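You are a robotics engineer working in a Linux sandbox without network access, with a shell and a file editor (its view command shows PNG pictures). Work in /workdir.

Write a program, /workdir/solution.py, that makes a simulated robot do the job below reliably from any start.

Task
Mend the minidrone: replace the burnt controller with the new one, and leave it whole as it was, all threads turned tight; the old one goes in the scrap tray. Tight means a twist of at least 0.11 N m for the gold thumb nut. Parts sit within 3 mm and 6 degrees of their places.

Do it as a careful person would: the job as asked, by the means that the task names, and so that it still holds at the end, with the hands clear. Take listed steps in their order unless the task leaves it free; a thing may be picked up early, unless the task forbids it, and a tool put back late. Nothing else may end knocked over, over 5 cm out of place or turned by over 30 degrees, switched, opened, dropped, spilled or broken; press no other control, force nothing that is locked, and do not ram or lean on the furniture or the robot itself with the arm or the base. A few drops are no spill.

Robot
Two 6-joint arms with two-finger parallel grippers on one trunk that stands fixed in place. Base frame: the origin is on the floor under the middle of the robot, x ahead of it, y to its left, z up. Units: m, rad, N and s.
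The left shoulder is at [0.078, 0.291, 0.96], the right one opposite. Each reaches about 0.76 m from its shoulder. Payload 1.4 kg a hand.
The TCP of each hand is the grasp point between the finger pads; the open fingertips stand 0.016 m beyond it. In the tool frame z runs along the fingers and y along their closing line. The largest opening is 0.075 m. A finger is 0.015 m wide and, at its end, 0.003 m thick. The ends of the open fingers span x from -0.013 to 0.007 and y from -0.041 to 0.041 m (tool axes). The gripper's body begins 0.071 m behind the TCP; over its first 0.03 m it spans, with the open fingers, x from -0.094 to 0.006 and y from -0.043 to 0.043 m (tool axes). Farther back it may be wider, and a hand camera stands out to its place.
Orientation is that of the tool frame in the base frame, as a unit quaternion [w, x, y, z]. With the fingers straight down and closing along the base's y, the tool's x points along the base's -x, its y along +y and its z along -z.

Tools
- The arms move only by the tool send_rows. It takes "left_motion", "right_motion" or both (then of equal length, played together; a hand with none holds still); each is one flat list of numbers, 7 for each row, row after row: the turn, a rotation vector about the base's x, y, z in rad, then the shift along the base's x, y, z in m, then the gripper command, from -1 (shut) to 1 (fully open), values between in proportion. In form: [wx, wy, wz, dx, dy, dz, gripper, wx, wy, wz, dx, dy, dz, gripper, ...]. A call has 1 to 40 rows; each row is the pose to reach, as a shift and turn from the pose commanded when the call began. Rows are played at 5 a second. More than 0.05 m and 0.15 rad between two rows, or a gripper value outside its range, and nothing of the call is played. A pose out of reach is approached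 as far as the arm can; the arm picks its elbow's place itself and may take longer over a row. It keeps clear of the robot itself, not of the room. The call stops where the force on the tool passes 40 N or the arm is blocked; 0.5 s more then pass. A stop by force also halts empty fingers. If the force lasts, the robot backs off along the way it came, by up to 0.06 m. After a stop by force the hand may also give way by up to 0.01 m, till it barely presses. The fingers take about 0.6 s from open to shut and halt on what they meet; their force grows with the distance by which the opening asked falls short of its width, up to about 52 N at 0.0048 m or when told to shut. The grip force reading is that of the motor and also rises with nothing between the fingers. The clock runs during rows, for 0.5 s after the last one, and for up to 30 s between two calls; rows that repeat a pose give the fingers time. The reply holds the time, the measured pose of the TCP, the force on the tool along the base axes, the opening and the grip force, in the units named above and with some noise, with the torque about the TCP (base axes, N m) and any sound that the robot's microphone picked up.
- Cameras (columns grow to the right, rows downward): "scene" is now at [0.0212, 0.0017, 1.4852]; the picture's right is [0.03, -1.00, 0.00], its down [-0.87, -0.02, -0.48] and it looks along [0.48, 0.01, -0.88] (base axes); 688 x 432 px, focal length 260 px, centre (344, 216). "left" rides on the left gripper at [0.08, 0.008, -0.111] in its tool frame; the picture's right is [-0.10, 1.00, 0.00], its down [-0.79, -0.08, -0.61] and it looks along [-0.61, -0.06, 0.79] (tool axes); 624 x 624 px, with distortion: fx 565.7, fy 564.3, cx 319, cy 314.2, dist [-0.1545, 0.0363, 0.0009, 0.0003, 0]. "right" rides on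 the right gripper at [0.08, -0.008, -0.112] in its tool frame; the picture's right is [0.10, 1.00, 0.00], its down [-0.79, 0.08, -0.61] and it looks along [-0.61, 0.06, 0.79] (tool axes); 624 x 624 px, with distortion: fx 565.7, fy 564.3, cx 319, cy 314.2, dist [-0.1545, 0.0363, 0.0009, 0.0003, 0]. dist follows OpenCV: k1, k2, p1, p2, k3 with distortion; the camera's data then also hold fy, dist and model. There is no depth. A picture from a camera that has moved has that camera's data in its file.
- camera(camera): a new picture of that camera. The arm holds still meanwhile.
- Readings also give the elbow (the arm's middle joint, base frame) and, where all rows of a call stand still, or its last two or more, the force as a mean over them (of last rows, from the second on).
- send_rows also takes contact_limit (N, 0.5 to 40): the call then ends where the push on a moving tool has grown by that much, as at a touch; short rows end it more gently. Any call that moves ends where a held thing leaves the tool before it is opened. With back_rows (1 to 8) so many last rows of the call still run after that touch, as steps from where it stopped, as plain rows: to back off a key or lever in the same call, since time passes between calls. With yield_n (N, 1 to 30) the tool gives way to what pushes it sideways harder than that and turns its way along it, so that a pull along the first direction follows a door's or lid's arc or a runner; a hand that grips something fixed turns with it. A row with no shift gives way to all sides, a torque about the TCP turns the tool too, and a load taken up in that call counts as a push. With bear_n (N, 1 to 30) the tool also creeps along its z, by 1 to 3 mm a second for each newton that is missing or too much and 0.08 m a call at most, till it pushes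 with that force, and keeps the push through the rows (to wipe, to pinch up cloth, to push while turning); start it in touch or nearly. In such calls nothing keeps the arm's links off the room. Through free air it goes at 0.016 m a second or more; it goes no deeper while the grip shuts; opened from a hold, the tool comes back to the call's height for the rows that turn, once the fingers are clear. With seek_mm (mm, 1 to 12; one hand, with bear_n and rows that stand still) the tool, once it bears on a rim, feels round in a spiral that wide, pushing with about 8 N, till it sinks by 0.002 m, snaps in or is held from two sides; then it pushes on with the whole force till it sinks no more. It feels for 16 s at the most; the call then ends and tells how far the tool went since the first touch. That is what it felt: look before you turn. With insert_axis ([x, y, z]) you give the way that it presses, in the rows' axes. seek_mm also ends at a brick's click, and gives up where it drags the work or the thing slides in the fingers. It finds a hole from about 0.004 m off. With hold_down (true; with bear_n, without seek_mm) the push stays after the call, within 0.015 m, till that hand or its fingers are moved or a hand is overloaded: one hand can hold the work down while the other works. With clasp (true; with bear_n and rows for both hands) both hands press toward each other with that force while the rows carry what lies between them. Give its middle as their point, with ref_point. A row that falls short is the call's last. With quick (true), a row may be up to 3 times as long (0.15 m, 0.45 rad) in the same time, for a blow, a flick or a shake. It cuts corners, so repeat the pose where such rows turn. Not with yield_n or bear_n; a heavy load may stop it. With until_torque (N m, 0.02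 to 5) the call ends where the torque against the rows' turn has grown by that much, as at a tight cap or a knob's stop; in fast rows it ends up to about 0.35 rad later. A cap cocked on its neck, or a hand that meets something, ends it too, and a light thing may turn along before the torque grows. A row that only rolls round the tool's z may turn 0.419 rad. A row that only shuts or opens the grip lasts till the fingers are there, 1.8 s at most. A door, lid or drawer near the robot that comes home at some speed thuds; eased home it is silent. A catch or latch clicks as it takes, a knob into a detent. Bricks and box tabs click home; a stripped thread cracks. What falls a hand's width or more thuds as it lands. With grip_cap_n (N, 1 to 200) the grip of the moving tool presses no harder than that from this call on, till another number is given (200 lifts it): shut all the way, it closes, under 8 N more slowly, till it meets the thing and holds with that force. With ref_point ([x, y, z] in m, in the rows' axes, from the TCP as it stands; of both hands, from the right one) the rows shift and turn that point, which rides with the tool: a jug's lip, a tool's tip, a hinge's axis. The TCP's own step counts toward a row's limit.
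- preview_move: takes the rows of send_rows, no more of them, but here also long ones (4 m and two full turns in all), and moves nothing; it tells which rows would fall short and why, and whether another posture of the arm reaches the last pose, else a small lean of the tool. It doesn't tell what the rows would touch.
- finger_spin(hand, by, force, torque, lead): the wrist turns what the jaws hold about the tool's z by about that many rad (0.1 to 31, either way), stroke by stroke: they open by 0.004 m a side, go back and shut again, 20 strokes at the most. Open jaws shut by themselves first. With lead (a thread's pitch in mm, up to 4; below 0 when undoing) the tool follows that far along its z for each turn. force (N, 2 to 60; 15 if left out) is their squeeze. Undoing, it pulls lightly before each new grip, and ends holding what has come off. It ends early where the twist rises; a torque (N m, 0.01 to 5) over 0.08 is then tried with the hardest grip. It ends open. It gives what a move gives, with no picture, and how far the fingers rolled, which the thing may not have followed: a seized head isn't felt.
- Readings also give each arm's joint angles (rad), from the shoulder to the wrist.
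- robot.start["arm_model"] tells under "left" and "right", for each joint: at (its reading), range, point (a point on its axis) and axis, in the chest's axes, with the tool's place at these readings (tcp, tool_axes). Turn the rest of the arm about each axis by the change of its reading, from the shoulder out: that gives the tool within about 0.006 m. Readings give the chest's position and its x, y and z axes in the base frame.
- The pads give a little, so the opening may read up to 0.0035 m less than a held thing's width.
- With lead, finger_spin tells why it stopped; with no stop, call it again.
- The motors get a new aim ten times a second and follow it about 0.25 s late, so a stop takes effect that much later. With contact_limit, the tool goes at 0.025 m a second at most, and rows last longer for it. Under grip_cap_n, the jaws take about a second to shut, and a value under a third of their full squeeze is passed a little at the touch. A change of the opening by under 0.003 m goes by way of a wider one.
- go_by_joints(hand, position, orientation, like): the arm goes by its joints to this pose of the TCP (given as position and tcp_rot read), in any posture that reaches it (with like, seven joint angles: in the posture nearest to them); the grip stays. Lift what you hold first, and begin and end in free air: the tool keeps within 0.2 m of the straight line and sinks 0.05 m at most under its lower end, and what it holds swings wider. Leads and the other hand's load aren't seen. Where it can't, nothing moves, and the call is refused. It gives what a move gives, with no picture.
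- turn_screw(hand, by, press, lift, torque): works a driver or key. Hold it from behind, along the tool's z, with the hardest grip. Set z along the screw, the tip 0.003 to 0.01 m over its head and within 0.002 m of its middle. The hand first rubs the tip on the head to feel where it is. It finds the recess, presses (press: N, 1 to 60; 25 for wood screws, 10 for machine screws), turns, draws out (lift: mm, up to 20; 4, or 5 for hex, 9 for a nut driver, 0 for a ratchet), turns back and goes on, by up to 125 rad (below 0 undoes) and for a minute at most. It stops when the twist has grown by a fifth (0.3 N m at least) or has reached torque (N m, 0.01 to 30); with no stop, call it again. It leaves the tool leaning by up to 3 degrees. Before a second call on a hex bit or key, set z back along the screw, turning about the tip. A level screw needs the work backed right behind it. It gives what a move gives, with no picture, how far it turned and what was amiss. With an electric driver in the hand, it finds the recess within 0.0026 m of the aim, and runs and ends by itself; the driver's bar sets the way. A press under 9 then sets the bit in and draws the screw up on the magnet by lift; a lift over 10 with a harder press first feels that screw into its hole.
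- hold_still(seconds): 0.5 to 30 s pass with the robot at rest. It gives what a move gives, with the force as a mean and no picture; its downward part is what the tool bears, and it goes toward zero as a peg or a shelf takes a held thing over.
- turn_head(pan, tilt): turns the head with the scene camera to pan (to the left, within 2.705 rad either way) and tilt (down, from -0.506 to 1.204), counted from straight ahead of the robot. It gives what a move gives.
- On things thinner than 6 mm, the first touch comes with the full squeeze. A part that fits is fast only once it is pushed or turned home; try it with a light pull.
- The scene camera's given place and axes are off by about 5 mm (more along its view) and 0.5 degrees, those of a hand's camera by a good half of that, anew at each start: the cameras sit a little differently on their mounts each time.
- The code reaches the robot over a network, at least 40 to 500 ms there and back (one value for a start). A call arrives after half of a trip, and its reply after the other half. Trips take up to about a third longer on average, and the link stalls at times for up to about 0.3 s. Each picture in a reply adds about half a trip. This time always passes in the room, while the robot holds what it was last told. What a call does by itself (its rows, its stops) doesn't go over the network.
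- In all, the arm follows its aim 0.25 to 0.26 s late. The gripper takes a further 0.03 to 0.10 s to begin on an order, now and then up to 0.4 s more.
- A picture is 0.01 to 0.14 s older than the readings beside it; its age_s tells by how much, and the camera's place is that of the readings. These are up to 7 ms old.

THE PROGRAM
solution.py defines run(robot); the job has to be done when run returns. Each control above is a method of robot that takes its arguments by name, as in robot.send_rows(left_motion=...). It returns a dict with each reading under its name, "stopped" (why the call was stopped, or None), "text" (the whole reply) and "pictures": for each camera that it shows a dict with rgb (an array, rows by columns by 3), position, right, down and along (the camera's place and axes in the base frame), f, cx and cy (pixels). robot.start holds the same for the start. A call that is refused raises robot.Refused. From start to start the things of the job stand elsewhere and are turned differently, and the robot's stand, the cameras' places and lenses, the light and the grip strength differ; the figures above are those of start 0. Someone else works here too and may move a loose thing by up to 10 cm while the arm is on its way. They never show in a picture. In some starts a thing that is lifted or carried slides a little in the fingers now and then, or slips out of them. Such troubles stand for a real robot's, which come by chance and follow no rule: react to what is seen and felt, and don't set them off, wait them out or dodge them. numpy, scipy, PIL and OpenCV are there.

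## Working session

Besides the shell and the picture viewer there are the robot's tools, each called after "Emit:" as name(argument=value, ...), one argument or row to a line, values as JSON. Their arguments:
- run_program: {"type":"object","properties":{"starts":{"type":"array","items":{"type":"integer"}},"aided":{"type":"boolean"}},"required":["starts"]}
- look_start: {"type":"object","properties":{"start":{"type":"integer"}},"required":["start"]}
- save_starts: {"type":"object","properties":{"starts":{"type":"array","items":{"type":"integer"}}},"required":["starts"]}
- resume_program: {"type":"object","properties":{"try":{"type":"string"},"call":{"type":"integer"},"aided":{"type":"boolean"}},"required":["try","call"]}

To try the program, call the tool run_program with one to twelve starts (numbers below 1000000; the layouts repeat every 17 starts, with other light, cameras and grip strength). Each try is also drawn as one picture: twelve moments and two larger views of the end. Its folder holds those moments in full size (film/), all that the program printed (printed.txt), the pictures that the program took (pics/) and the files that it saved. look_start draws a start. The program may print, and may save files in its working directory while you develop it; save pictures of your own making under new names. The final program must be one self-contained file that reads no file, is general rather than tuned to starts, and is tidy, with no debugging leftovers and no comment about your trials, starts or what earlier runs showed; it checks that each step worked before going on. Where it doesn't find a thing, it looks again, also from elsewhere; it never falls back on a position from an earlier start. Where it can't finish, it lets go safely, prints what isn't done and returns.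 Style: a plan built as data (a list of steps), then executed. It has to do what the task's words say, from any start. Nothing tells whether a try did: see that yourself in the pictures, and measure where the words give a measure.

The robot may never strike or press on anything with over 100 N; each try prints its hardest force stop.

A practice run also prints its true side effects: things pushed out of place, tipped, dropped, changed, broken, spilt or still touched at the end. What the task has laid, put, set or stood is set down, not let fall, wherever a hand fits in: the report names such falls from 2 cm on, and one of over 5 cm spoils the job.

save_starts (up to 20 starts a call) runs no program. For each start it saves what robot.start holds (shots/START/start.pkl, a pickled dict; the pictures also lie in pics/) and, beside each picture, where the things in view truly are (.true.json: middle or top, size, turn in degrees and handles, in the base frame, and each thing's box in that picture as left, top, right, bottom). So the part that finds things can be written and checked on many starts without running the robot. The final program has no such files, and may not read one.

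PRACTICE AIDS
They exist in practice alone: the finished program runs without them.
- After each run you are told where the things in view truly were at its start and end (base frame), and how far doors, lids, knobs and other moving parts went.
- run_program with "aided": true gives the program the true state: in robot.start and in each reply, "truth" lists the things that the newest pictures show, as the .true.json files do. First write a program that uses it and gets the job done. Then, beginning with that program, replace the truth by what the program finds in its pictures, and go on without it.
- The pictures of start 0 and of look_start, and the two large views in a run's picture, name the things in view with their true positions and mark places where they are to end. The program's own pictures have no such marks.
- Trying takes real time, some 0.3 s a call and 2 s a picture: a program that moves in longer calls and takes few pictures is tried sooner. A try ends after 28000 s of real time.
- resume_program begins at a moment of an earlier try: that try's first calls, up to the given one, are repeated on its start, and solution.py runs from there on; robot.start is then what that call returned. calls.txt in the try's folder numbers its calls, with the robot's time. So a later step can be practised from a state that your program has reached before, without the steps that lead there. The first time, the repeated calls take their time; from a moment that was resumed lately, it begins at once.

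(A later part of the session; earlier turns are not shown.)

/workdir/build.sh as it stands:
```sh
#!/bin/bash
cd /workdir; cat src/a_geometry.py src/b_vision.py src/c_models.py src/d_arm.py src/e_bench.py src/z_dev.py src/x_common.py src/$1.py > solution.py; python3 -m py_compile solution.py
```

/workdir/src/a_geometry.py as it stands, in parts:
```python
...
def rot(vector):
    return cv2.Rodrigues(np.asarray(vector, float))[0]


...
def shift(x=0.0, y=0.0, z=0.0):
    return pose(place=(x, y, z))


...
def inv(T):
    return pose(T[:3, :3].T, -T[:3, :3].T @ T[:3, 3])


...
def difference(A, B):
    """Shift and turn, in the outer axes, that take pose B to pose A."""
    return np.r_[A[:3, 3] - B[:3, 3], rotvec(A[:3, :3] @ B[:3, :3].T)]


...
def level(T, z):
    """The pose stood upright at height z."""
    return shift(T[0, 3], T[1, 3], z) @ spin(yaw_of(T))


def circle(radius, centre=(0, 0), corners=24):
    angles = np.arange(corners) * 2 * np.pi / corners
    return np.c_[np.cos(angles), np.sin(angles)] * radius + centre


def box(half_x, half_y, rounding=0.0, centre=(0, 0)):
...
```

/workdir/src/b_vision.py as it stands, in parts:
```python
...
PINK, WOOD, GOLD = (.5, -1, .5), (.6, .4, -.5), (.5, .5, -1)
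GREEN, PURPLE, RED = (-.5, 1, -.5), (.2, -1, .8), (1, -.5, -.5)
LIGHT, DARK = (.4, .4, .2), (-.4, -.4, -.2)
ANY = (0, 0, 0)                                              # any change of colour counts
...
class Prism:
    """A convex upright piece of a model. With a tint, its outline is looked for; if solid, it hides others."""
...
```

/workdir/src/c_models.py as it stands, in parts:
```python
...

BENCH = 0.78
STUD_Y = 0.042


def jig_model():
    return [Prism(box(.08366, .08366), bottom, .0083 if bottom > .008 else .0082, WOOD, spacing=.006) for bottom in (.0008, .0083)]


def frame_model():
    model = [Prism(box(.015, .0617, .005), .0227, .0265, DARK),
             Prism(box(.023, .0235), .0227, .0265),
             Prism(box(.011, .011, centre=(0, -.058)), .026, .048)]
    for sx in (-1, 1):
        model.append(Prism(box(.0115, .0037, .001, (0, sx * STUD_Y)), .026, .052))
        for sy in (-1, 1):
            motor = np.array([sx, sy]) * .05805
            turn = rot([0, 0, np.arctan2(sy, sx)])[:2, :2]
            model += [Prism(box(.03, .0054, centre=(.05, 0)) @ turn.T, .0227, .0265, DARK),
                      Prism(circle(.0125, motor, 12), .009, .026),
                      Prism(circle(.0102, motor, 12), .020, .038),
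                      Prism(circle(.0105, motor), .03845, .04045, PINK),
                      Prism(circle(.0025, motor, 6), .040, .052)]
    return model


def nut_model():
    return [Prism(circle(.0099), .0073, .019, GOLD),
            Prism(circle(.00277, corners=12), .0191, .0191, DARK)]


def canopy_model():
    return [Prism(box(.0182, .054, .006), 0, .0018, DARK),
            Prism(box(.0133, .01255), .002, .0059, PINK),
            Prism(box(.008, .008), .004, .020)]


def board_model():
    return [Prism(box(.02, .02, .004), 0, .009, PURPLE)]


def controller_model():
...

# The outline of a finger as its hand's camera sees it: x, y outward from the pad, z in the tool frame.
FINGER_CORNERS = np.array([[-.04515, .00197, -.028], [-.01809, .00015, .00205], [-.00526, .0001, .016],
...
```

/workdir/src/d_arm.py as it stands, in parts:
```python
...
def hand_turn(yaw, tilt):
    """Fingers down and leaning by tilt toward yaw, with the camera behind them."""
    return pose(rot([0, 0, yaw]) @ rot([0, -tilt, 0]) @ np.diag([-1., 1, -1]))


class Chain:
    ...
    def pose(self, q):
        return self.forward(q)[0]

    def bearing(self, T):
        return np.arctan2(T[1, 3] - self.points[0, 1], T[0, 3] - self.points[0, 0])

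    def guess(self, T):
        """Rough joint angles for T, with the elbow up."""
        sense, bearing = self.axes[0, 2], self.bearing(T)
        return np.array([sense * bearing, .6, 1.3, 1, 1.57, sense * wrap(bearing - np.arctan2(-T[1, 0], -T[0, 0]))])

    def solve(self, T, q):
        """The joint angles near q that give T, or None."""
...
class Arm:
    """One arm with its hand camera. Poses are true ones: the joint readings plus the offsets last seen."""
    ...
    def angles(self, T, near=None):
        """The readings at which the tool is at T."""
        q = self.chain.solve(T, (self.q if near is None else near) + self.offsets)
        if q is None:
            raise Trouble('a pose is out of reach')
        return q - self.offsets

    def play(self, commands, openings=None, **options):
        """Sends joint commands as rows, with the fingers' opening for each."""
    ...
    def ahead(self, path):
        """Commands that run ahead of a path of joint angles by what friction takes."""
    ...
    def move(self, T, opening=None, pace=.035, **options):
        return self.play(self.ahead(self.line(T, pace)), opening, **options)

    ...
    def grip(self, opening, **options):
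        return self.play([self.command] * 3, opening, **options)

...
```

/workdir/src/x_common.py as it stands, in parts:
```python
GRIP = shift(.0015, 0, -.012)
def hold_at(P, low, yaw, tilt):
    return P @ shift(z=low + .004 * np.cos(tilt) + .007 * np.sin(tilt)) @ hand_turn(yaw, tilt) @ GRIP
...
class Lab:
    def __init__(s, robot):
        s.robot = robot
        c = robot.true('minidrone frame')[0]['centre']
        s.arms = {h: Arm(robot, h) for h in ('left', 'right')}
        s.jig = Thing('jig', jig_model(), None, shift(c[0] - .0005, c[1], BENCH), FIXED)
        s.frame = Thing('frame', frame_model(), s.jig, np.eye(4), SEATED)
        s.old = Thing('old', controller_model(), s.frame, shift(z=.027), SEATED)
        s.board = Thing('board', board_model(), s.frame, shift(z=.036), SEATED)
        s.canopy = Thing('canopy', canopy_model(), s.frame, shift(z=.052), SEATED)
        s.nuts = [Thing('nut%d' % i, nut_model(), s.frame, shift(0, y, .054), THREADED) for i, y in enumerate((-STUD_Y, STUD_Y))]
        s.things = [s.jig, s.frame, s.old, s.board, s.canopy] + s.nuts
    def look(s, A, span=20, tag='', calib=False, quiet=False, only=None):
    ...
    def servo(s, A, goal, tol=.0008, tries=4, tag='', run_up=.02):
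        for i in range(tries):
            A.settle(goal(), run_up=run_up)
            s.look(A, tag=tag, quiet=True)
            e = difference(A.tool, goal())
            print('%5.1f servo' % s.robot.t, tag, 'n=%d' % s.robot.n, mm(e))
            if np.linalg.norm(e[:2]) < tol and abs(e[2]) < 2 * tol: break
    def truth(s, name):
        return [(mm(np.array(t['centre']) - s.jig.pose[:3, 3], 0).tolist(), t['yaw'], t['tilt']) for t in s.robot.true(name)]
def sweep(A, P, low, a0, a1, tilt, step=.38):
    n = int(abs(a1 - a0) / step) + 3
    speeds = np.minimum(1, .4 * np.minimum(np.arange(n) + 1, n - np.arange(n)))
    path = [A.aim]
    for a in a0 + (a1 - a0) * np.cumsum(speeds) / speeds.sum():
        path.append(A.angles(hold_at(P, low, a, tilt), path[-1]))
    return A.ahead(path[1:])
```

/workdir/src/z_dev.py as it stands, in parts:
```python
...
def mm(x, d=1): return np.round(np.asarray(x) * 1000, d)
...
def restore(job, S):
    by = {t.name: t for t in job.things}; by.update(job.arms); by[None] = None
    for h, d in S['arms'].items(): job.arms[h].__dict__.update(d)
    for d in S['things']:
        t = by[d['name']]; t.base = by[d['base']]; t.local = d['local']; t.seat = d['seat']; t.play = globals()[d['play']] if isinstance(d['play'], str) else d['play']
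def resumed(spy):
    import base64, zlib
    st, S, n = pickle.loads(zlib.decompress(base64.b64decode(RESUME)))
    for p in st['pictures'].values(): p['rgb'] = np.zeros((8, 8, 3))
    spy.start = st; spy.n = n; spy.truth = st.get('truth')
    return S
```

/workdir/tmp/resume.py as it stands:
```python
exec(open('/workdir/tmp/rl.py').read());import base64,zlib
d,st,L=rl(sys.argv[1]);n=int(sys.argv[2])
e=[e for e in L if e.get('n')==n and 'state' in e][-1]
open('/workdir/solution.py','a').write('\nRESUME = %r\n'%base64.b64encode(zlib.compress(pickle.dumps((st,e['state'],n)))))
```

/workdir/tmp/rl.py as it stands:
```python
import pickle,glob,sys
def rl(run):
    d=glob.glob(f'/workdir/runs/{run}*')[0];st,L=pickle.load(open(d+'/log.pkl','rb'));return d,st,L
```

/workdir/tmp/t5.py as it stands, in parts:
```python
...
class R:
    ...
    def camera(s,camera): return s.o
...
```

View /workdir/tmp/a.png

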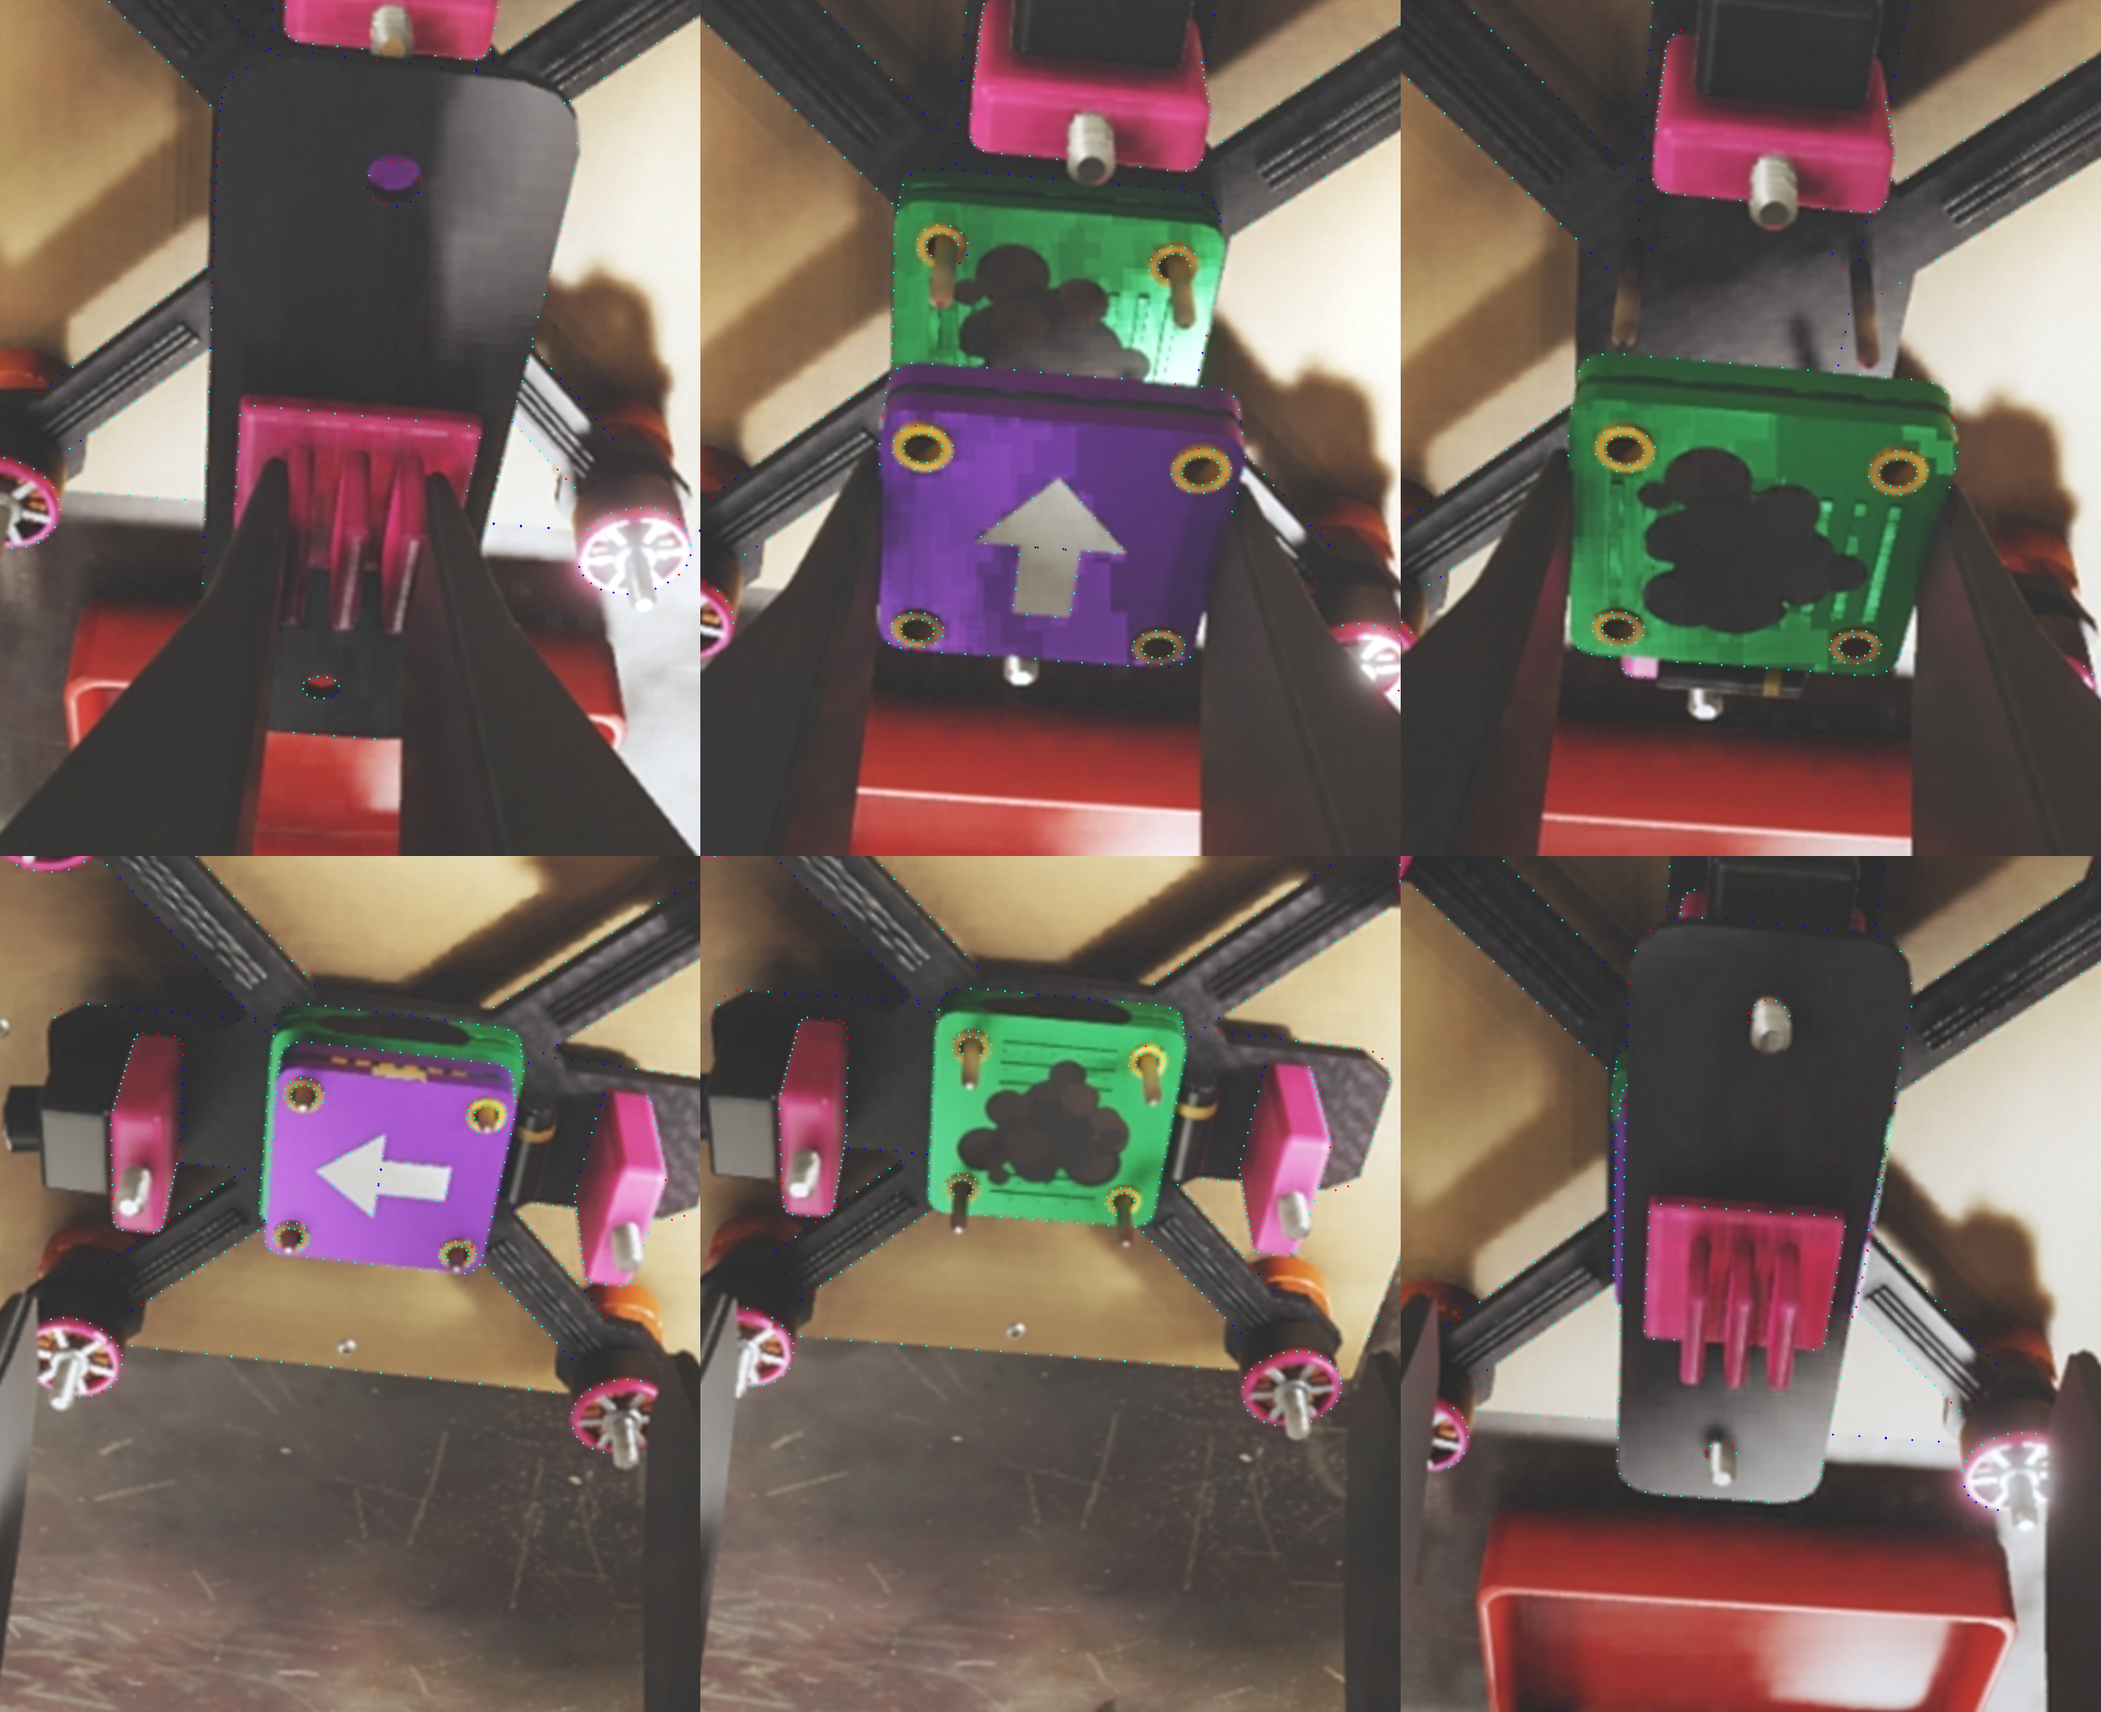

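```bash
cd /workdir; python3 - <<'E'
s=open('src/c_models.py').read()
a=s.index('BENCH = 0.78');b=s.index("# The outline of a finger")
s=s[:a]+'''BENCH = 0.78
STUD_Y = 0.042
PINS = [(x, y) for x in (-.01525, .01525) for y in (-.01525, .01525)]


def mark(outline, height, tint):
    return Prism(outline, height, height, tint)


def jig_model():
    return [Prism(box(.08366, .08366), .0008, .0082, WOOD, spacing=.006),
            Prism(box(.08366, .08366), .0083, .0083, WOOD, spacing=.006)]


def frame_model():
    model = [Prism(box(.015, .0617, .005), .0227, .0265, DARK), Prism(box(.023, .0235), .0227, .0265)]
    model += [Prism(circle(.0015, pin, 6), .027, .049) for pin in PINS]
    for sy in (-1, 1):
        model += [Prism(box(.013, .0044, .002, (0, sy * STUD_Y)), .027, .0505, PINK),
                  Prism(circle(.0025, (0, sy * STUD_Y), 8), .051, .060),
                  Prism(box(.0105, .011, centre=(0, sy * .058)), .026, .046)]
        for sx in (-1, 1):
            motor = np.array([sx, sy]) * .05805
            turn = rot([0, 0, np.arctan2(sy, sx)])[:2, :2]
            model += [Prism(box(.03, .0054, centre=(.05, 0)) @ turn.T, .0227, .0265, DARK),
                      Prism(circle(.0125, motor, 12), .009, .026),
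                      Prism(circle(.0102, motor, 12), .020, .038),
                      Prism(circle(.0105, motor), .03845, .04045, PINK),
                      Prism(circle(.0025, motor, 6), .040, .052)]
    return model


def nut_model():
    return [Prism(circle(.0099), .0073, .019, GOLD), mark(circle(.00277, corners=12), .0191, DARK)]


def canopy_model():
    return [Prism(box(.018, .054, .007), 0, .002, ANY),
            Prism(box(.014, .013), .0051, .0053, PINK),
            Prism(box(.014, .013), .002, .005),
            Prism(box(.008, .008), .004, .020),
            *(mark(circle(.0028, (0, y), 12), .0021, ANY) for y in (-STUD_Y, STUD_Y))]


def eyelets():
    return [mark(circle(radius, pin, 12), .009, tint) for pin in PINS for radius, tint in ((.00345, GOLD), (.00216, DARK))]


def board_model():
    return [Prism(box(.02, .02, .0035), 0, .0085, PURPLE), *eyelets(),
            mark([(0, -.012), (.0091, -.0008), (-.0091, -.0008)], .0086, LIGHT),
            mark(box(.00355, .006, centre=(0, .0052)), .0086, LIGHT)]


def controller_model():
    return [Prism(box(.0215, .0215, .0038), 0, .0085, GREEN), *eyelets(),
            Prism(box(.011, .003, centre=(0, .0255)), .001, .007)]


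'''+s[b:]
open('src/c_models.py','w').write(s)
s=open('src/x_common.py').read()
s=s.replace("shift(z=.027)","shift(z=.0265)").replace("shift(z=.036)","shift(z=.0355)")
open('src/x_common.py','w').write(s)
E
cat > src/x7.py <<'E'
def main(robot):
    S = resumed(robot); L = Lab(robot); restore(L, S); A = L.arms['right']; W = L.jig.pose
    tilt = .26; nut = L.nuts[0]
    az = A.chain.bearing(nut.pose); a0, a1 = az - 1.75, az + 1.75
    P = level(nut.pose, nut.pose[2, 3])
    A.play(sweep(A, P, .008, a0, az, tilt), quick=True)
    L.servo(A, lambda: hold_at(nut.pose, .008, az, tilt), run_up=.008)
    P = level(nut.pose, nut.pose[2, 3])
    def rep(a, o):
        T = A.tool; d = difference(A.chain.pose(A.command), A.chain.pose(A.q))
        tz = o['right_ft_torque'][2] + np.cross(T[:3, 3] - P[:3, 3], o['right_wrist_force'])[2]
        print('%.2f hand %.3f lag %4.0f q6lag %4.0f tz %.3f (%.2f)' % (a - az, np.arctan2(-T[1, 0], -T[0, 0]) - az, d[5] * 1e3, (A.command - A.q)[5] * 1e3, tz, o['right_ft_torque'][2]), 'nut', L.truth('nut')[-1][1], 'fr', L.truth('frame')[0][1], A.gap, mm((inv(P) @ T @ inv(GRIP))[:2, 3]), o['stopped'] or '', o.get('sound') or '')
    o = A.grip(0., grip_cap_n=200); rep(az, o); print(o['text'], list(o))
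    def go(a):
        o = A.play(A.ahead([A.angles(hold_at(P, .008, a, tilt), A.aim)]) * 3); rep(a, o)
        if 'crack' in o['text'] or 'sound' in o['text']: print(o['text'])
    for a in list(np.arange(.03, .35, .03)) + [.45, .6, .7]: go(az + a)
    for a in [.6, .5, .4, .3] + list(np.arange(.25, -.9, -.04)): go(az + a)
    L.look(A, tag='end')
E
./build.sh x7; python3 tmp/resume.py 011_start1 14
```

```text
(no output)
```

Emit:
resume_program(
  try="011_start1",
  call=14,
  aided=true,
)

```text
start 1: the program ran to its end; ended at 100 s after 58 calls; force stops 0; side effects: mend nut1 is still touched; picture: runs/016_start1/film.png
truly, at the start (base frame, m): new controller middle [0.407, -0.203, 0.784], turned -63.0 degrees; purple flight board middle [0.384, -0.04, 0.82], turned -90.0 degrees; canopy plate middle [0.384, -0.04, 0.842], turned -90.0 degrees; gold thumb nut middle [0.384, 0.002, 0.844], turned -90.0 degrees; gold thumb nut middle [0.384, -0.082, 0.844], turned -90.0 degrees; burnt controller middle [0.384, -0.036, 0.811], turned -90.0 degrees; scrap tray top [0.371, 0.132, 0.784], turned 90.0 degrees; scrap tray middle [0.371, 0.132, 0.794], turned -90.0 degrees; minidrone frame middle [0.384, -0.04, 0.815], turned -90.0 degrees; orange left-turning propeller middle [0.576, -0.2, 0.783], turned -171.0 degrees; orange right-turning propeller middle [0.561, -0.342, 0.783], turned -134.0 degrees
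truly, at the end (base frame, m): new controller middle [0.407, -0.203, 0.784], turned -63.0 degrees; purple flight board middle [0.384, -0.04, 0.821], turned -91.0 degrees; canopy plate middle [0.384, -0.04, 0.842], turned -91.0 degrees; gold thumb nut middle [0.384, 0.002, 0.844], turned -90.0 degrees; gold thumb nut middle [0.384, -0.082, 0.844], turned -125.0 degrees; burnt controller middle [0.384, -0.036, 0.812], turned -91.0 degrees; scrap tray top [0.371, 0.132, 0.784], turned 90.0 degrees; minidrone frame middle [0.384, -0.04, 0.815], turned -91.0 degrees; scrap tray middle [0.371, 0.132, 0.794], turned -90.0 degrees; orange left-turning propeller middle [0.576, -0.2, 0.783], turned -171.0 degrees; orange right-turning propeller middle [0.561, -0.342, 0.783], turned -134.0 degrees; white parts tray middle [0.726, -0.076, 0.797], turned 92.0 degrees; red screwdriver middle [0.701, 0.014, 0.792], turned 175.0 degrees; green left-turning propeller middle [0.665, -0.291, 0.783], turned 152.0 degrees; steel tweezers middle [0.772, 0.079, 0.782], turned 96.0 degrees; arm switch middle [0.775, -0.279, 0.854], turned to -16.0 degrees (shut -16.0, open 16.0)
truly, parts that move: arm switch turns from -16 (shut) to 16 (open) degrees: -16 at the start, -16 to -16 on the way, -16 at the end
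13 hand 0.140 lag  -21 q6lag   24 tz 0.123 (0.12) nut -81.0 fr -90.0 0.0183 [0.8 0.7]  
0.09 hand 0.095 lag  -16 q6lag   19 tz 0.073 (0.07) nut -83.0 fr -90.0 0.0183 [0.8 0.8]  
0.05 hand 0.057 lag  -17 q6lag   20 tz 0.143 (0.14) nut -85.0 fr -90.0 0.0182 [0.8 0.7]  
0.01 hand 0.015 lag  -16 q6lag   18 tz 0.163 (0.16) nut -88.0 fr -90.0 0.0182 [0.8 0.7]  
-0.03 hand -0.020 lag  -21 q6lag   23 tz 0.130 (0.13) nut -90.0 fr -90.0 0.0182 [0.8 0.8]  
-0.07 hand -0.064 lag  -17 q6lag   20 tz 0.161 (0.16) nut -92.0 fr -90.0 0.0182 [0.7 0.6]  
-0.11 hand -0.097 lag  -24 q6lag   27 tz 0.151 (0.15) nut -94.0 fr -90.0 0.0182 [0.6 0.6]  
-0.15 hand -0.140 lag  -21 q6lag   23 tz 0.162 (0.16) nut -96.0 fr -90.0 0.0182 [0.5 0.6]  
-0.19 hand -0.178 lag  -23 q6lag   26 tz 0.140 (0.14) nut -98.0 fr -90.0 0.0182 [0.4 0.7]  
-0.23 hand -0.218 lag  -22 q6lag   24 tz 0.173 (0.17) nut -100.0 fr -90.0 0.0182 [0.3 0.6]  
-0.27 hand -0.260 lag  -20 q6lag   22 tz 0.227 (0.22) nut -102.0 fr -90.0 0.0182 [0.1 0.5]  
-0.31 hand -0.298 lag  -23 q6lag   25 tz 0.163 (0.16) nut -103.0 fr -90.0 0.0181 [-0.   0.4]  
-0.35 hand -0.347 lag  -13 q6lag   15 tz 0.025 (0.02) nut -103.0 fr -90.0 0.018 [-0.4  0.2]  
-0.39 hand -0.380 lag  -19 q6lag   21 tz 0.131 (0.12) nut -103.0 fr -90.0 0.0178 [-1.   0.1]  
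-0.43 hand -0.412 lag  -28 q6lag   29 tz 0.211 (0.19) nut -104.0 fr -90.0 0.0178 [-0.8  0.1]  
-0.47 hand -0.449 lag  -31 q6lag   32 tz 0.281 (0.27) nut -106.0 fr -90.0 0.0178 [-0.9  0.1]  
-0.51 hand -0.489 lag  -30 q6lag   31 tz 0.258 (0.24) nut -108.0 fr -90.0 0.0178 [-1.1  0.2]  
-0.55 hand -0.526 lag  -33 q6lag   34 tz 0.270 (0.25) nut -110.0 fr -90.0 0.0177 [-1.1  0.3]  
-0.59 hand -0.565 lag  -34 q6lag   35 tz 0.286 (0.26) nut -111.0 fr -90.0 0.0177 [-1.3  0.1]  
-0.63 hand -0.603 lag  -35 q6lag   36 tz 0.290 (0.26) nut -113.0 fr -90.0 0.0177 [-1.6  0.2]  
-0.67 hand -0.638 lag  -40 q6lag   41 tz 0.303 (0.28) nut -115.0 fr -90.0 0.0177 [-1.7 -0. ]  
-0.71 hand -0.681 lag  -37 q6lag   39 tz 0.319 (0.29) nut -118.0 fr -90.0 0.0177 [-1.7  0.1]  
-0.75 hand -0.717 lag  -40 q6lag   42 tz 0.378 (0.35) nut -119.0 fr -91.0 0.0177 [-1.7  0.1]  
-0.79 hand -0.755 lag  -43 q6lag   45 tz 0.366 (0.33) nut -121.0 fr -91.0 0.0177 [-1.9  0.2]  
-0.83 hand -0.795 lag  -43 q6lag   45 tz 0.378 (0.35) nut -123.0 fr -91.0 0.0177 [-2.   0.1]  
-0.87 hand -0.832 lag  -46 q6lag   48 tz 0.398 (0.37) nut -125.0 fr -91.0 0.0177 [-1.9 -0.1]  
 99.7 end     n=72 296/427 jump [ 1.   0.3 -0. ] at [ -5.4 -40.5  78.8]
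```

```bash
cd /workdir; cut -c1-900 runs/016_start1/printed.txt | head -32
```

```text
 29.2 servo  n=17 [-4.6 -1.6 -4.7 -2.2 27.3  2.3]
 32.0 servo  n=19 [-1.2 -0.6 -0.4  1.7  5.3 -3.6]
 34.7 servo  n=21 [-0.9 -0.7 -0.9  1.4  1.4  1.8]
 37.5 servo  n=23 [ 0.5  0.4 -0.3 -1.4 -1.1  2.7]
0.00 hand 0.002 lag  -10 q6lag   14 tz 0.085 (0.08) nut -90.0 fr -90.0 0.0185 [0.7 0.6]  
time_s: 39.3
left_position: [0.2817, 0.3814, 0.9774]
left_tcp_rot: [-0.004, 0.001, 1.0, -0.003]
left_wrist_force: [-2.9, -1.4, -1.4]
left_mean force: [-2.44, -1.34, -0.79]
left_ft_torque: [0.03, 0.07, 0.05]
left_finger_gap: 0.0748
left_grasp_force: 0.0
left_joint angles: [-0.298, 0.03, 0.0, 1.806, 1.314, 1.567, -0.3]
left_elbow: [0.087, 0.3076, 1.2247]
right_position: [0.3799, -0.0711, 0.8633]
right_tcp_rot: [0.162, -0.312, 0.935, 0.041]
right_wrist_force: [1.3, -0.9, 5.7]
right_mean force: [0.92, -0.82, 4.37]
right_ft_torque: [0.13, 0.28, 0.08]
right_finger_gap: 0.0185
right_grasp_force: 52.2
right_joint angles: [0.632, 0.401, 0.0, 1.808, 0.595, 1.592, -0.016]
right_elbow: [0.1553, -0.2266, 1.2061]
right joints allow a turn about the tool's z of: [2.094, -2.094]
chest position: [0.0, 0.0001, 0.9601]
chest axes: [[1.0, 0.0, 0.0001], [0.0, 1.0, 0.0], [-0.0001, 0.0, 1.0]]
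head pan, tilt: [-0.15, 1.101] ['stopped', 'text', 'time_s', 'left_position', 'left_tcp_rot', 'left_wrist_force', 'left_mean force', 'left_ft_torque', 'left_finger_gap', 'left_grasp_force', 'left_joint angles', 'left_elbow', 'right_position', 'right_tcp_rot', 'right_wrist_force', 'right_mean force', 'right_ft_torque', 'right_finger_gap', 'right_grasp_force', 'right_joint angles', 'right_elbow', "right joints allow a turn about the tool's z of", 'chest position', 'chest axes', 'head pan, tilt', 'truth', 'pictures']
0.03 hand 0.023 lag   32 q6lag  -24 tz -0.108 (-0.11) nut -89.0 fr -90.0 0.0185 [0.4 1.3]  
0.06 hand 0.055 lag   29 q6lag  -21 tz -0.149 (-0.15) nut -87.0 fr -90.0 0.0185 [0.6 1.2]  
0.09 hand 0.083 lag   30 q6lag  -23 tz -0.106 (-0.11) nut -85.0 fr -90.0 0.0185 [0.8 1.1]  
0.12 hand 0.110 lag   31 q6lag  -27 tz -0.100 (-0.10) nut -84.0 fr -90.0 0.0185 [0.7 1.2]  
```

```bash
cd /workdir; cut -c1-200 runs/016_start1/printed.txt | sed -n 33,52p
```

```text
0.15 hand 0.139 lag   30 q6lag  -27 tz -0.091 (-0.09) nut -82.0 fr -90.0 0.0185 [0.9 1. ]  
0.18 hand 0.172 lag   26 q6lag  -22 tz -0.121 (-0.12) nut -80.0 fr -90.0 0.0185 [1.3 0.7]  
0.21 hand 0.204 lag   23 q6lag  -21 tz -0.119 (-0.12) nut -78.0 fr -90.0 0.0185 [1.3 0.7]  
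0.24 hand 0.233 lag   22 q6lag  -20 tz -0.137 (-0.13) nut -76.0 fr -90.0 0.0185 [1.3 0.3]  
0.27 hand 0.258 lag   26 q6lag  -25 tz -0.167 (-0.16) nut -75.0 fr -90.0 0.0185 [1.5 0.2]  
0.30 hand 0.291 lag   21 q6lag  -22 tz -0.089 (-0.08) nut -73.0 fr -90.0 0.0185 [1.5 0.2]  
0.33 hand 0.321 lag   22 q6lag  -22 tz -0.118 (-0.11) nut -71.0 fr -90.0 0.0185 [1.4 0.1]  
0.45 hand 0.441 lag   22 q6lag  -23 tz -0.144 (-0.13) nut -65.0 fr -90.0 0.0185 [1.1 0. ]  
0.60 hand 0.592 lag   21 q6lag  -23 tz -0.118 (-0.10) nut -56.0 fr -90.0 0.0185 [1.7 0.5]  
0.70 hand 0.694 lag   19 q6lag  -21 tz -0.101 (-0.08) nut -50.0 fr -90.0 0.0185 [1.7 0.6]  
0.60 hand 0.603 lag  -24 q6lag   19 tz 0.087 (0.08) nut -54.0 fr -90.0 0.0183 [1.7 0.1]  
0.50 hand 0.504 lag  -22 q6lag   18 tz 0.099 (0.09) nut -60.0 fr -90.0 0.0183 [1.2 0.9]  
0.40 hand 0.408 lag  -20 q6lag   19 tz 0.113 (0.10) nut -66.0 fr -90.0 0.0183 [0.6 1.1]  
0.30 hand 0.306 lag  -17 q6lag   19 tz 0.128 (0.12) nut -72.0 fr -90.0 0.0183 [0.6 1.1]  
0.25 hand 0.256 lag  -17 q6lag   19 tz 0.102 (0.10) nut -74.0 fr -90.0 0.0183 [0.8 1. ]  
0.21 hand 0.220 lag  -21 q6lag   23 tz 0.129 (0.12) nut -76.0 fr -90.0 0.0183 [0.8 0.9]  
0.17 hand 0.174 lag  -15 q6lag   17 tz 0.098 (0.09) nut -79.0 fr -90.0 0.0183 [0.8 0.8]  
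0.13 hand 0.140 lag  -21 q6lag   24 tz 0.123 (0.12) nut -81.0 fr -90.0 0.0183 [0.8 0.7]  
0.09 hand 0.095 lag  -16 q6lag   19 tz 0.073 (0.07) nut -83.0 fr -90.0 0.0183 [0.8 0.8]  
0.05 hand 0.057 lag  -17 q6lag   20 tz 0.143 (0.14) nut -85.0 fr -90.0 0.0182 [0.8 0.7]  
```

```bash
cd /workdir; python3 - <<'E'
s=open('src/x7.py').read()
s=s.replace("""    A.play(sweep(A, P, .008, a0, az, tilt), quick=True)
    L.servo(A, lambda: hold_at(nut.pose, .008, az, tilt), run_up=.008)
""","").replace("    o = A.grip(0., grip_cap_n=200); rep(az, o); print(o['text'], list(o))\n","")
s=s.replace("""    for a in list(np.arange(.03, .35, .03)) + [.45, .6, .7]: go(az + a)
    for a in [.6, .5, .4, .3] + list(np.arange(.25, -.9, -.04)): go(az + a)
""","""    for a in np.arange(-.92, -1.9, -.05): go(az + a)
""").replace("print(o['text'])","print(o['text'][-200:])").replace("if 'crack' in o['text'] or 'sound' in o['text']:","if not o['text'].strip().split(chr(10))[-1].startswith('head') or 'sound' in o['text'] or 'crack' in o['text']:")
open('src/x7b.py','w').write(s)
E
./build.sh x7b; python3 tmp/resume.py 016_start1 72
```

```text
(no output)
```

Emit:
resume_program(
  try="016_start1",
  call=72,
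  aided=true,
)

```text
start 1: the program ran to its end; ended at 126 s after 21 calls; force stops 0; side effects: mend nut1 is still touched; picture: runs/017_start1/film.png
truly, at the start (base frame, m): new controller middle [0.407, -0.203, 0.784], turned -63.0 degrees; purple flight board middle [0.384, -0.04, 0.82], turned -90.0 degrees; canopy plate middle [0.384, -0.04, 0.842], turned -90.0 degrees; gold thumb nut middle [0.384, 0.002, 0.844], turned -90.0 degrees; gold thumb nut middle [0.384, -0.082, 0.844], turned -90.0 degrees; burnt controller middle [0.384, -0.036, 0.811], turned -90.0 degrees; scrap tray top [0.371, 0.132, 0.784], turned 90.0 degrees; scrap tray middle [0.371, 0.132, 0.794], turned -90.0 degrees; minidrone frame middle [0.384, -0.04, 0.815], turned -90.0 degrees; orange left-turning propeller middle [0.576, -0.2, 0.783], turned -171.0 degrees; orange right-turning propeller middle [0.561, -0.342, 0.783], turned -134.0 degrees
truly, at the end (base frame, m): new controller middle [0.407, -0.203, 0.784], turned -63.0 degrees; purple flight board middle [0.384, -0.04, 0.821], turned -91.0 degrees; canopy plate middle [0.384, -0.04, 0.842], turned -91.0 degrees; gold thumb nut middle [0.384, 0.002, 0.844], turned -90.0 degrees; gold thumb nut middle [0.384, -0.082, 0.844], turned -168.0 degrees; burnt controller middle [0.384, -0.036, 0.812], turned -91.0 degrees; scrap tray top [0.371, 0.132, 0.784], turned 90.0 degrees; minidrone frame middle [0.384, -0.04, 0.815], turned -91.0 degrees; scrap tray middle [0.371, 0.132, 0.794], turned -90.0 degrees; orange left-turning propeller middle [0.576, -0.2, 0.783], turned -171.0 degrees; orange right-turning propeller middle [0.561, -0.342, 0.783], turned -134.0 degrees; white parts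 tray middle [0.726, -0.076, 0.797], turned 92.0 degrees; red screwdriver middle [0.701, 0.014, 0.792], turned 175.0 degrees; green left-turning propeller middle [0.665, -0.291, 0.783], turned 152.0 degrees; steel tweezers middle [0.772, 0.079, 0.782], turned 96.0 degrees; arm switch middle [0.775, -0.279, 0.854], turned to -16.0 degrees (shut -16.0, open 16.0)
truly, parts that move: arm switch turns from -16 (shut) to 16 (open) degrees: -16 at the start, -16 to -16 on the way, -16 at the end
-0.92 hand -0.891 lag  -48 q6lag   48 tz 0.395 (0.37) nut -128.0 fr -91.0 0.0176 [-0.4 -0.5]  
-0.97 hand -0.931 lag  -57 q6lag   58 tz 0.420 (0.40) nut -130.0 fr -91.0 0.0176 [-0.4 -0.1]  
-1.02 hand -0.980 lag  -57 q6lag   58 tz 0.463 (0.44) nut -133.0 fr -91.0 0.0176 [-0.9  0.6]  
-1.07 hand -1.026 lag  -60 q6lag   63 tz 0.470 (0.44) nut -135.0 fr -91.0 0.0176 [-1.   0.5]  
-1.12 hand -1.075 lag  -60 q6lag   63 tz 0.509 (0.48) nut -138.0 fr -91.0 0.0176 [-1.   0.4]  
-1.17 hand -1.130 lag  -54 q6lag   58 tz 0.550 (0.52) nut -141.0 fr -91.0 0.0176 [-1.2  0.2]  
-1.22 hand -1.172 lag  -62 q6lag   66 tz 0.517 (0.49) nut -143.0 fr -91.0 0.0176 [-1.4  0.2]  
-1.27 hand -1.218 lag  -65 q6lag   69 tz 0.563 (0.53) nut -146.0 fr -91.0 0.0176 [-1.5  0.1]  
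-1.32 hand -1.269 lag  -63 q6lag   67 tz 0.555 (0.52) nut -148.0 fr -91.0 0.0176 [-1.5  0.5]  
-1.37 hand -1.315 lag  -66 q6lag   70 tz 0.625 (0.59) nut -151.0 fr -91.0 0.0176 [-1.7  0.5]  
-1.42 hand -1.362 lag  -69 q6lag   72 tz 0.664 (0.63) nut -153.0 fr -91.0 0.0176 [-1.8  0.4]  
-1.47 hand -1.413 lag  -67 q6lag   72 tz 0.657 (0.62) nut -156.0 fr -91.0 0.0176 [-1.9 -0.1]  
-1.52 hand -1.458 lag  -73 q6lag   77 tz 0.672 (0.65) nut -158.0 fr -91.0 0.0177 [-1.8  0.2]  
-1.57 hand -1.502 lag  -77 q6lag   81 tz 0.653 (0.63) nut -160.0 fr -91.0 0.0177 [-1.8  0.2]  
-1.62 hand -1.558 lag  -71 q6lag   75 tz 0.754 (0.72) nut -162.0 fr -91.0 0.0177 [-2.4  0.1]  
-1.67 hand -1.601 lag  -78 q6lag   82 tz 0.734 (0.70) nut -165.0 fr -91.0 0.0181 [-2.5  0.2]  
-1.72 hand -1.660 lag  -70 q6lag   74 tz 0.666 (0.63) nut -166.0 fr -91.0 0.0182 [-2.4  0.1]  
-1.77 hand -1.709 lag  -70 q6lag   73 tz 0.650 (0.61) nut -166.0 fr -91.0 0.0183 [-2.5 -0.1]  
-1.82 hand -1.760 lag  -70 q6lag   73 tz 0.622 (0.59) nut -167.0 fr -91.0 0.0185 [-2.5 -0.3]  
-1.87 hand -1.814 lag  -66 q6lag   68 tz 0.590 (0.56) nut -168.0 fr -91.0 0.0185 [-2.4 -1.2]  
125.4 end     n=93 274/357 jump [ 2.2 -0.5  0.9] at [ -1.4 -38.8  78.7]
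```

```bash
cd /workdir; cat > src/x8.py <<'E'
def main(robot):
    arms = {h: Arm(robot, h) for h in ('left', 'right')}
    for h, s in (('left', 1), ('right', -1)):
        A = arms[h]; A.move(shift(.28, s * .38, .98) @ hand_turn(0, 0))
    v = robot.camera(camera='scene')
    A = arms['right']; print(A.chain.range)
    origin = A.chain.pose(A.command)
    for z in (.80, .905):
      for dy in (-1.8, -.9, 0, .9, 1.8):
        for y in (-.35, -.25, -.15, -.05, .05, .15):
            rows = []; xs = []
            for x in (.34, .32, .30, .28, .26, .24, .22, .20):
                P = shift(x, y, z); T = P @ hand_turn(A.chain.bearing(P) + dy, .25)
                q = A.chain.solve(T, A.chain.guess(T))
                if q is None or (q < A.chain.range[:, 0] + .03).any() or (q > A.chain.range[:, 1] - .03).any(): continue
                xs.append(x); rows += [*np.roll(difference(T, origin), 3), 1]
            if not rows: print(z, dy, y, 'none'); continue
            try: o = robot.preview_move(right_motion=[float(r) for r in rows]); t = o['text']
            except robot.Refused as e: t = str(e)
            print(z, dy, y, xs[0], xs[-1], t.replace('\n', ' ')[:330])
E
./build.sh x8
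```

```text
(no output)
```

Emit:
run_program(
  starts=[13],
  aided=true,
)

```text
start 13: the program ran to its end; ended at 9 s after 63 calls; force stops 0; side effects: none; picture: runs/018_start13/film.png
truly, at the start (base frame, m): new controller middle [0.306, -0.237, 0.784], turned 4.0 degrees; purple flight board middle [0.384, -0.09, 0.82], turned -90.0 degrees; canopy plate middle [0.384, -0.09, 0.842], turned -90.0 degrees; gold thumb nut middle [0.384, -0.048, 0.844], turned -90.0 degrees; gold thumb nut middle [0.384, -0.132, 0.844], turned -90.0 degrees; burnt controller middle [0.384, -0.086, 0.811], turned -90.0 degrees; scrap tray top [0.371, 0.082, 0.784], turned 90.0 degrees; minidrone frame middle [0.384, -0.09, 0.815], turned -90.0 degrees; scrap tray middle [0.371, 0.082, 0.794], turned -90.0 degrees; orange left-turning propeller middle [0.576, -0.25, 0.783], turned -171.0 degrees; orange right-turning propeller middle [0.561, -0.392, 0.783], turned -134.0 degrees; capacitor middle [0.571, -0.501, 0.79], turned -170.0 degrees
truly, at the end (base frame, m): new controller middle [0.306, -0.237, 0.784], turned 4.0 degrees; purple flight board middle [0.384, -0.09, 0.82], turned -90.0 degrees; canopy plate middle [0.384, -0.09, 0.842], turned -90.0 degrees; gold thumb nut middle [0.384, -0.048, 0.844], turned -90.0 degrees; gold thumb nut middle [0.384, -0.132, 0.844], turned -90.0 degrees; burnt controller middle [0.384, -0.086, 0.811], turned -90.0 degrees; scrap tray top [0.371, 0.082, 0.784], turned 90.0 degrees; minidrone frame middle [0.384, -0.09, 0.815], turned -90.0 degrees; orange right-turning propeller middle [0.561, -0.392, 0.783], turned -134.0 degrees; scrap tray middle [0.371, 0.082, 0.794], turned -90.0 degrees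; orange left-turning propeller middle [0.576, -0.25, 0.783], turned -171.0 degrees; spare battery connector middle [0.613, -0.503, 0.784], turned 131.0 degrees; purple battery plug middle [0.639, -0.501, 0.784], turned 96.0 degrees; battery lead middle [0.626, -0.561, 0.79]; battery lead middle [0.633, -0.561, 0.79]; green left-turning propeller middle [0.665, -0.342, 0.783], turned 152.0 degrees
es the last pose from here)
0.8 1.8 -0.05 0.34 0.2 right hand would fall short: row 7, 8 (row 7: the arm would meet the robot's body; short by 0.015 m and 0.035 rad; no clear posture reaches the last pose from here)
0.8 1.8 0.05 0.34 0.2 right hand would fall short: row 7, 8 (row 7: the arm would meet the robot's body; short by 0.007 m and 0.017 rad; no clear posture reaches the last pose from here)
0.8 1.8 0.15 0.32 0.2 right hand would fall short: row 7 (row 7: the arm would meet the robot's body; short by 0.022 m and 0.052 rad; no clear posture reaches the last pose from here; it does with the tool turned by [0.017, 0.262, 0.0] rad about the base axes)
0.905 -1.8 -0.35 0.34 0.2 every row is in reach
0.905 -1.8 -0.25 0.34 0.2 every row is in reach
0.905 -1.8 -0.15 0.34 0.2 every row is in reach
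0.905 -1.8 -0.05 0.34 0.2 every row is in reach
0.905 -1.8 0.05 0.34 0.2 every row is in reach
0.905 -1.8 0.15 0.2 0.2 every row is in reach
0.905 -0.9 -0.35 0.34 0.2 every row is in reach
0.905 -0.9 -0.25 0.34 0.2 every row is in reach
0.905 -0.9 -0.15 0.34 0.2 every row is in reach
0.905 -0.9 -0.05 0.34 0.2 every row is in reach
0.905 -0.9 0.05 0.34 0.2 every row is in reach
0.905 -0.9 0.15 0.3 0.2 every row is in reach
0.905 0 -0.35 0.34 0.2 right hand would fall short: row 7, 8 (row 7: the arm would meet the robot's body; short by 0.018 m and 0.035 rad; no clear posture reaches the last pose from here; it does with the tool turned by [0.087, 0.244, 0.0] rad about the base axes)
0.905 0 -0.25 0.34 0.2 right hand would fall short: row 7, 8 (row 7: the arm would meet the robot's body; short by 0.017 m and 0.035 rad; no clear posture reaches the last pose from here; it does with the tool turned by [-0.087, 0.244, 0.0] rad about the base axes)
0.905 0 -0.15 0.34 0.2 every row is in reach
0.905 0 -0.05 0.34 0.2 every row is in reach
0.905 0 0.05 0.34 0.2 every row is in reach
0.905 0 0.15 0.3 0.2 every row is in reach
0.905 0.9 -0.35 0.34 0.2 every row is in reach
0.905 0.9 -0.25 0.34 0.2 every row is in reach
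0.905 0.9 -0.15 0.34 0.2 every row is in reach
0.905 0.9 -0.05 0.34 0.2 every row is in reach
0.905 0.9 0.05 0.34 0.2 every row is in reach
0.905 0.9 0.15 0.3 0.2 every row is in reach
0.905 1.8 -0.35 0.34 0.2 every row is in reach
0.905 1.8 -0.25 0.34 0.2 every row is in reach
0.905 1.8 -0.15 0.34 0.2 every row is in reach
0.905 1.8 -0.05 0.34 0.2 every row is in reach
0.905 1.8 0.05 0.34 0.2 every row is in reach
0.905 1.8 0.15 0.2 0.2 every row is in reach
```

```bash
cd /workdir; head -7 runs/018_start13/printed.txt | cut -c1-100; grep -v "every row" runs/018_start13/printed.txt | sed 's/right hand would fall short//; s/; no clear.*//' | tail -n +7 | cut -c1-130; ls runs/018_start13/pics
```

```text
[[-2.5831  3.0194]
 [-1.5359  2.0595]
 [ 0.0349  3.0543]
 [-1.5359  1.5359]
 [ 0.0349  3.1067]
 [-2.0595  2.0595]]
0.8 -1.8 -0.35 0.34 0.2 right hand would fall short: row 7, 8 (row 7: the arm would meet the robot's
0.8 -1.8 -0.35 0.34 0.2 : row 7, 8 (row 7: the arm would meet the robot's body; short by 0.019 m and 0.035 rad
0.8 -1.8 -0.25 0.34 0.2 : row 7, 8 (row 7: the arm would meet the robot's body; short by 0.01 m and 0.017 rad
0.8 -1.8 -0.15 0.34 0.2 : row 7, 8 (row 7: the arm would meet the robot's body; short by 0.008 m and 0.017 rad
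0.8 -1.8 -0.05 0.34 0.2 : row 8 (row 8: the arm would meet the robot's body; short by 0.022 m and 0.07 rad
0.8 -1.8 0.05 0.34 0.2 : row 8 (row 8: the arm would meet the robot's body; short by 0.019 m and 0.052 rad
0.8 -1.8 0.15 0.32 0.2 : row 7 (row 7: the arm would meet the robot's body; short by 0.015 m and 0.035 rad
0.8 -0.9 -0.35 0.34 0.2 : row 7, 8 (row 7: the arm would meet the robot's body; short by 0.008 m and 0.017 rad
0.8 -0.9 -0.25 0.34 0.2 : row 8 (row 8: the arm would meet the robot's body; short by 0.015 m and 0.035 rad
0.8 -0.9 0.05 0.34 0.2 : row 8 (row 8: the arm would meet the robot's body; short by 0.004 m and 0.017 rad
0.8 -0.9 0.15 0.34 0.2 : row 8 (row 8: the arm would meet the robot's body; short by 0.006 m and 0.017 rad
0.8 0 -0.35 0.34 0.2 : row 7, 8 (row 7: the arm would meet the robot's body; short by 0.006 m and 0.017 rad
0.8 0 -0.25 0.34 0.2 : row 7, 8 (row 7: the arm would meet the robot's body; short by 0.004 m and 0.0 rad
0.8 0 -0.15 0.34 0.2 : row 8 (row 8: the arm would meet the robot's body; short by 0.023 m and 0.07 rad
0.8 0 -0.05 0.34 0.2 : row 7, 8 (row 7: the arm would meet the robot's body; short by 0.007 m and 0.017 rad
0.8 0 0.05 0.34 0.2 : row 7, 8 (row 7: the arm would meet the robot's body; short by 0.011 m and 0.017 rad
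0.8 0 0.15 0.34 0.2 : row 7, 8 (row 7: the arm would meet the robot's body; short by 0.011 m and 0.017 rad
0.8 0.9 -0.35 0.34 0.2 : row 8 (row 8: the arm would meet the robot's body; short by 0.016 m and 0.035 rad
0.8 0.9 -0.25 0.34 0.2 : row 7, 8 (row 7: the arm would meet the robot's body; short by 0.01 m and 0.017 rad
0.8 0.9 -0.15 0.34 0.2 : row 7, 8 (row 7: the arm would meet the robot's body; short by 0.008 m and 0.017 rad
0.8 0.9 -0.05 0.34 0.2 : row 7, 8 (row 7: the arm would meet the robot's body; short by 0.016 m and 0.035 rad
0.8 0.9 0.05 0.34 0.2 : row 7, 8 (row 7: the arm would meet the robot's body; short by 0.019 m and 0.035 rad
0.8 0.9 0.15 0.34 0.2 : row 7, 8 (row 7: the arm would meet the robot's body; short by 0.02 m and 0.035 rad
0.8 1.8 -0.35 0.34 0.2 : row 7, 8 (row 7: the arm would meet the robot's body; short by 0.01 m and 0.017 rad
0.8 1.8 -0.25 0.34 0.2 : row 7, 8 (row 7: the arm would meet the robot's body; short by 0.019 m and 0.035 rad
0.8 1.8 -0.15 0.34 0.2 : row 7, 8 (row 7: the arm would meet the robot's body; short by 0.019 m and 0.052 rad
0.8 1.8 -0.05 0.34 0.2 : row 7, 8 (row 7: the arm would meet the robot's body; short by 0.015 m and 0.035 rad
0.8 1.8 0.05 0.34 0.2 : row 7, 8 (row 7: the arm would meet the robot's body; short by 0.007 m and 0.017 rad
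0.8 1.8 0.15 0.32 0.2 : row 7 (row 7: the arm would meet the robot's body; short by 0.022 m and 0.052 rad
0.905 0 -0.35 0.34 0.2 : row 7, 8 (row 7: the arm would meet the robot's body; short by 0.018 m and 0.035 rad
0.905 0 -0.25 0.34 0.2 : row 7, 8 (row 7: the arm would meet the robot's body; short by 0.017 m and 0.035 rad
000_left.json
000_left.png
000_right.json
000_right.png
000_scene.json
000_scene.png
003_scene.json
003_scene.png
```

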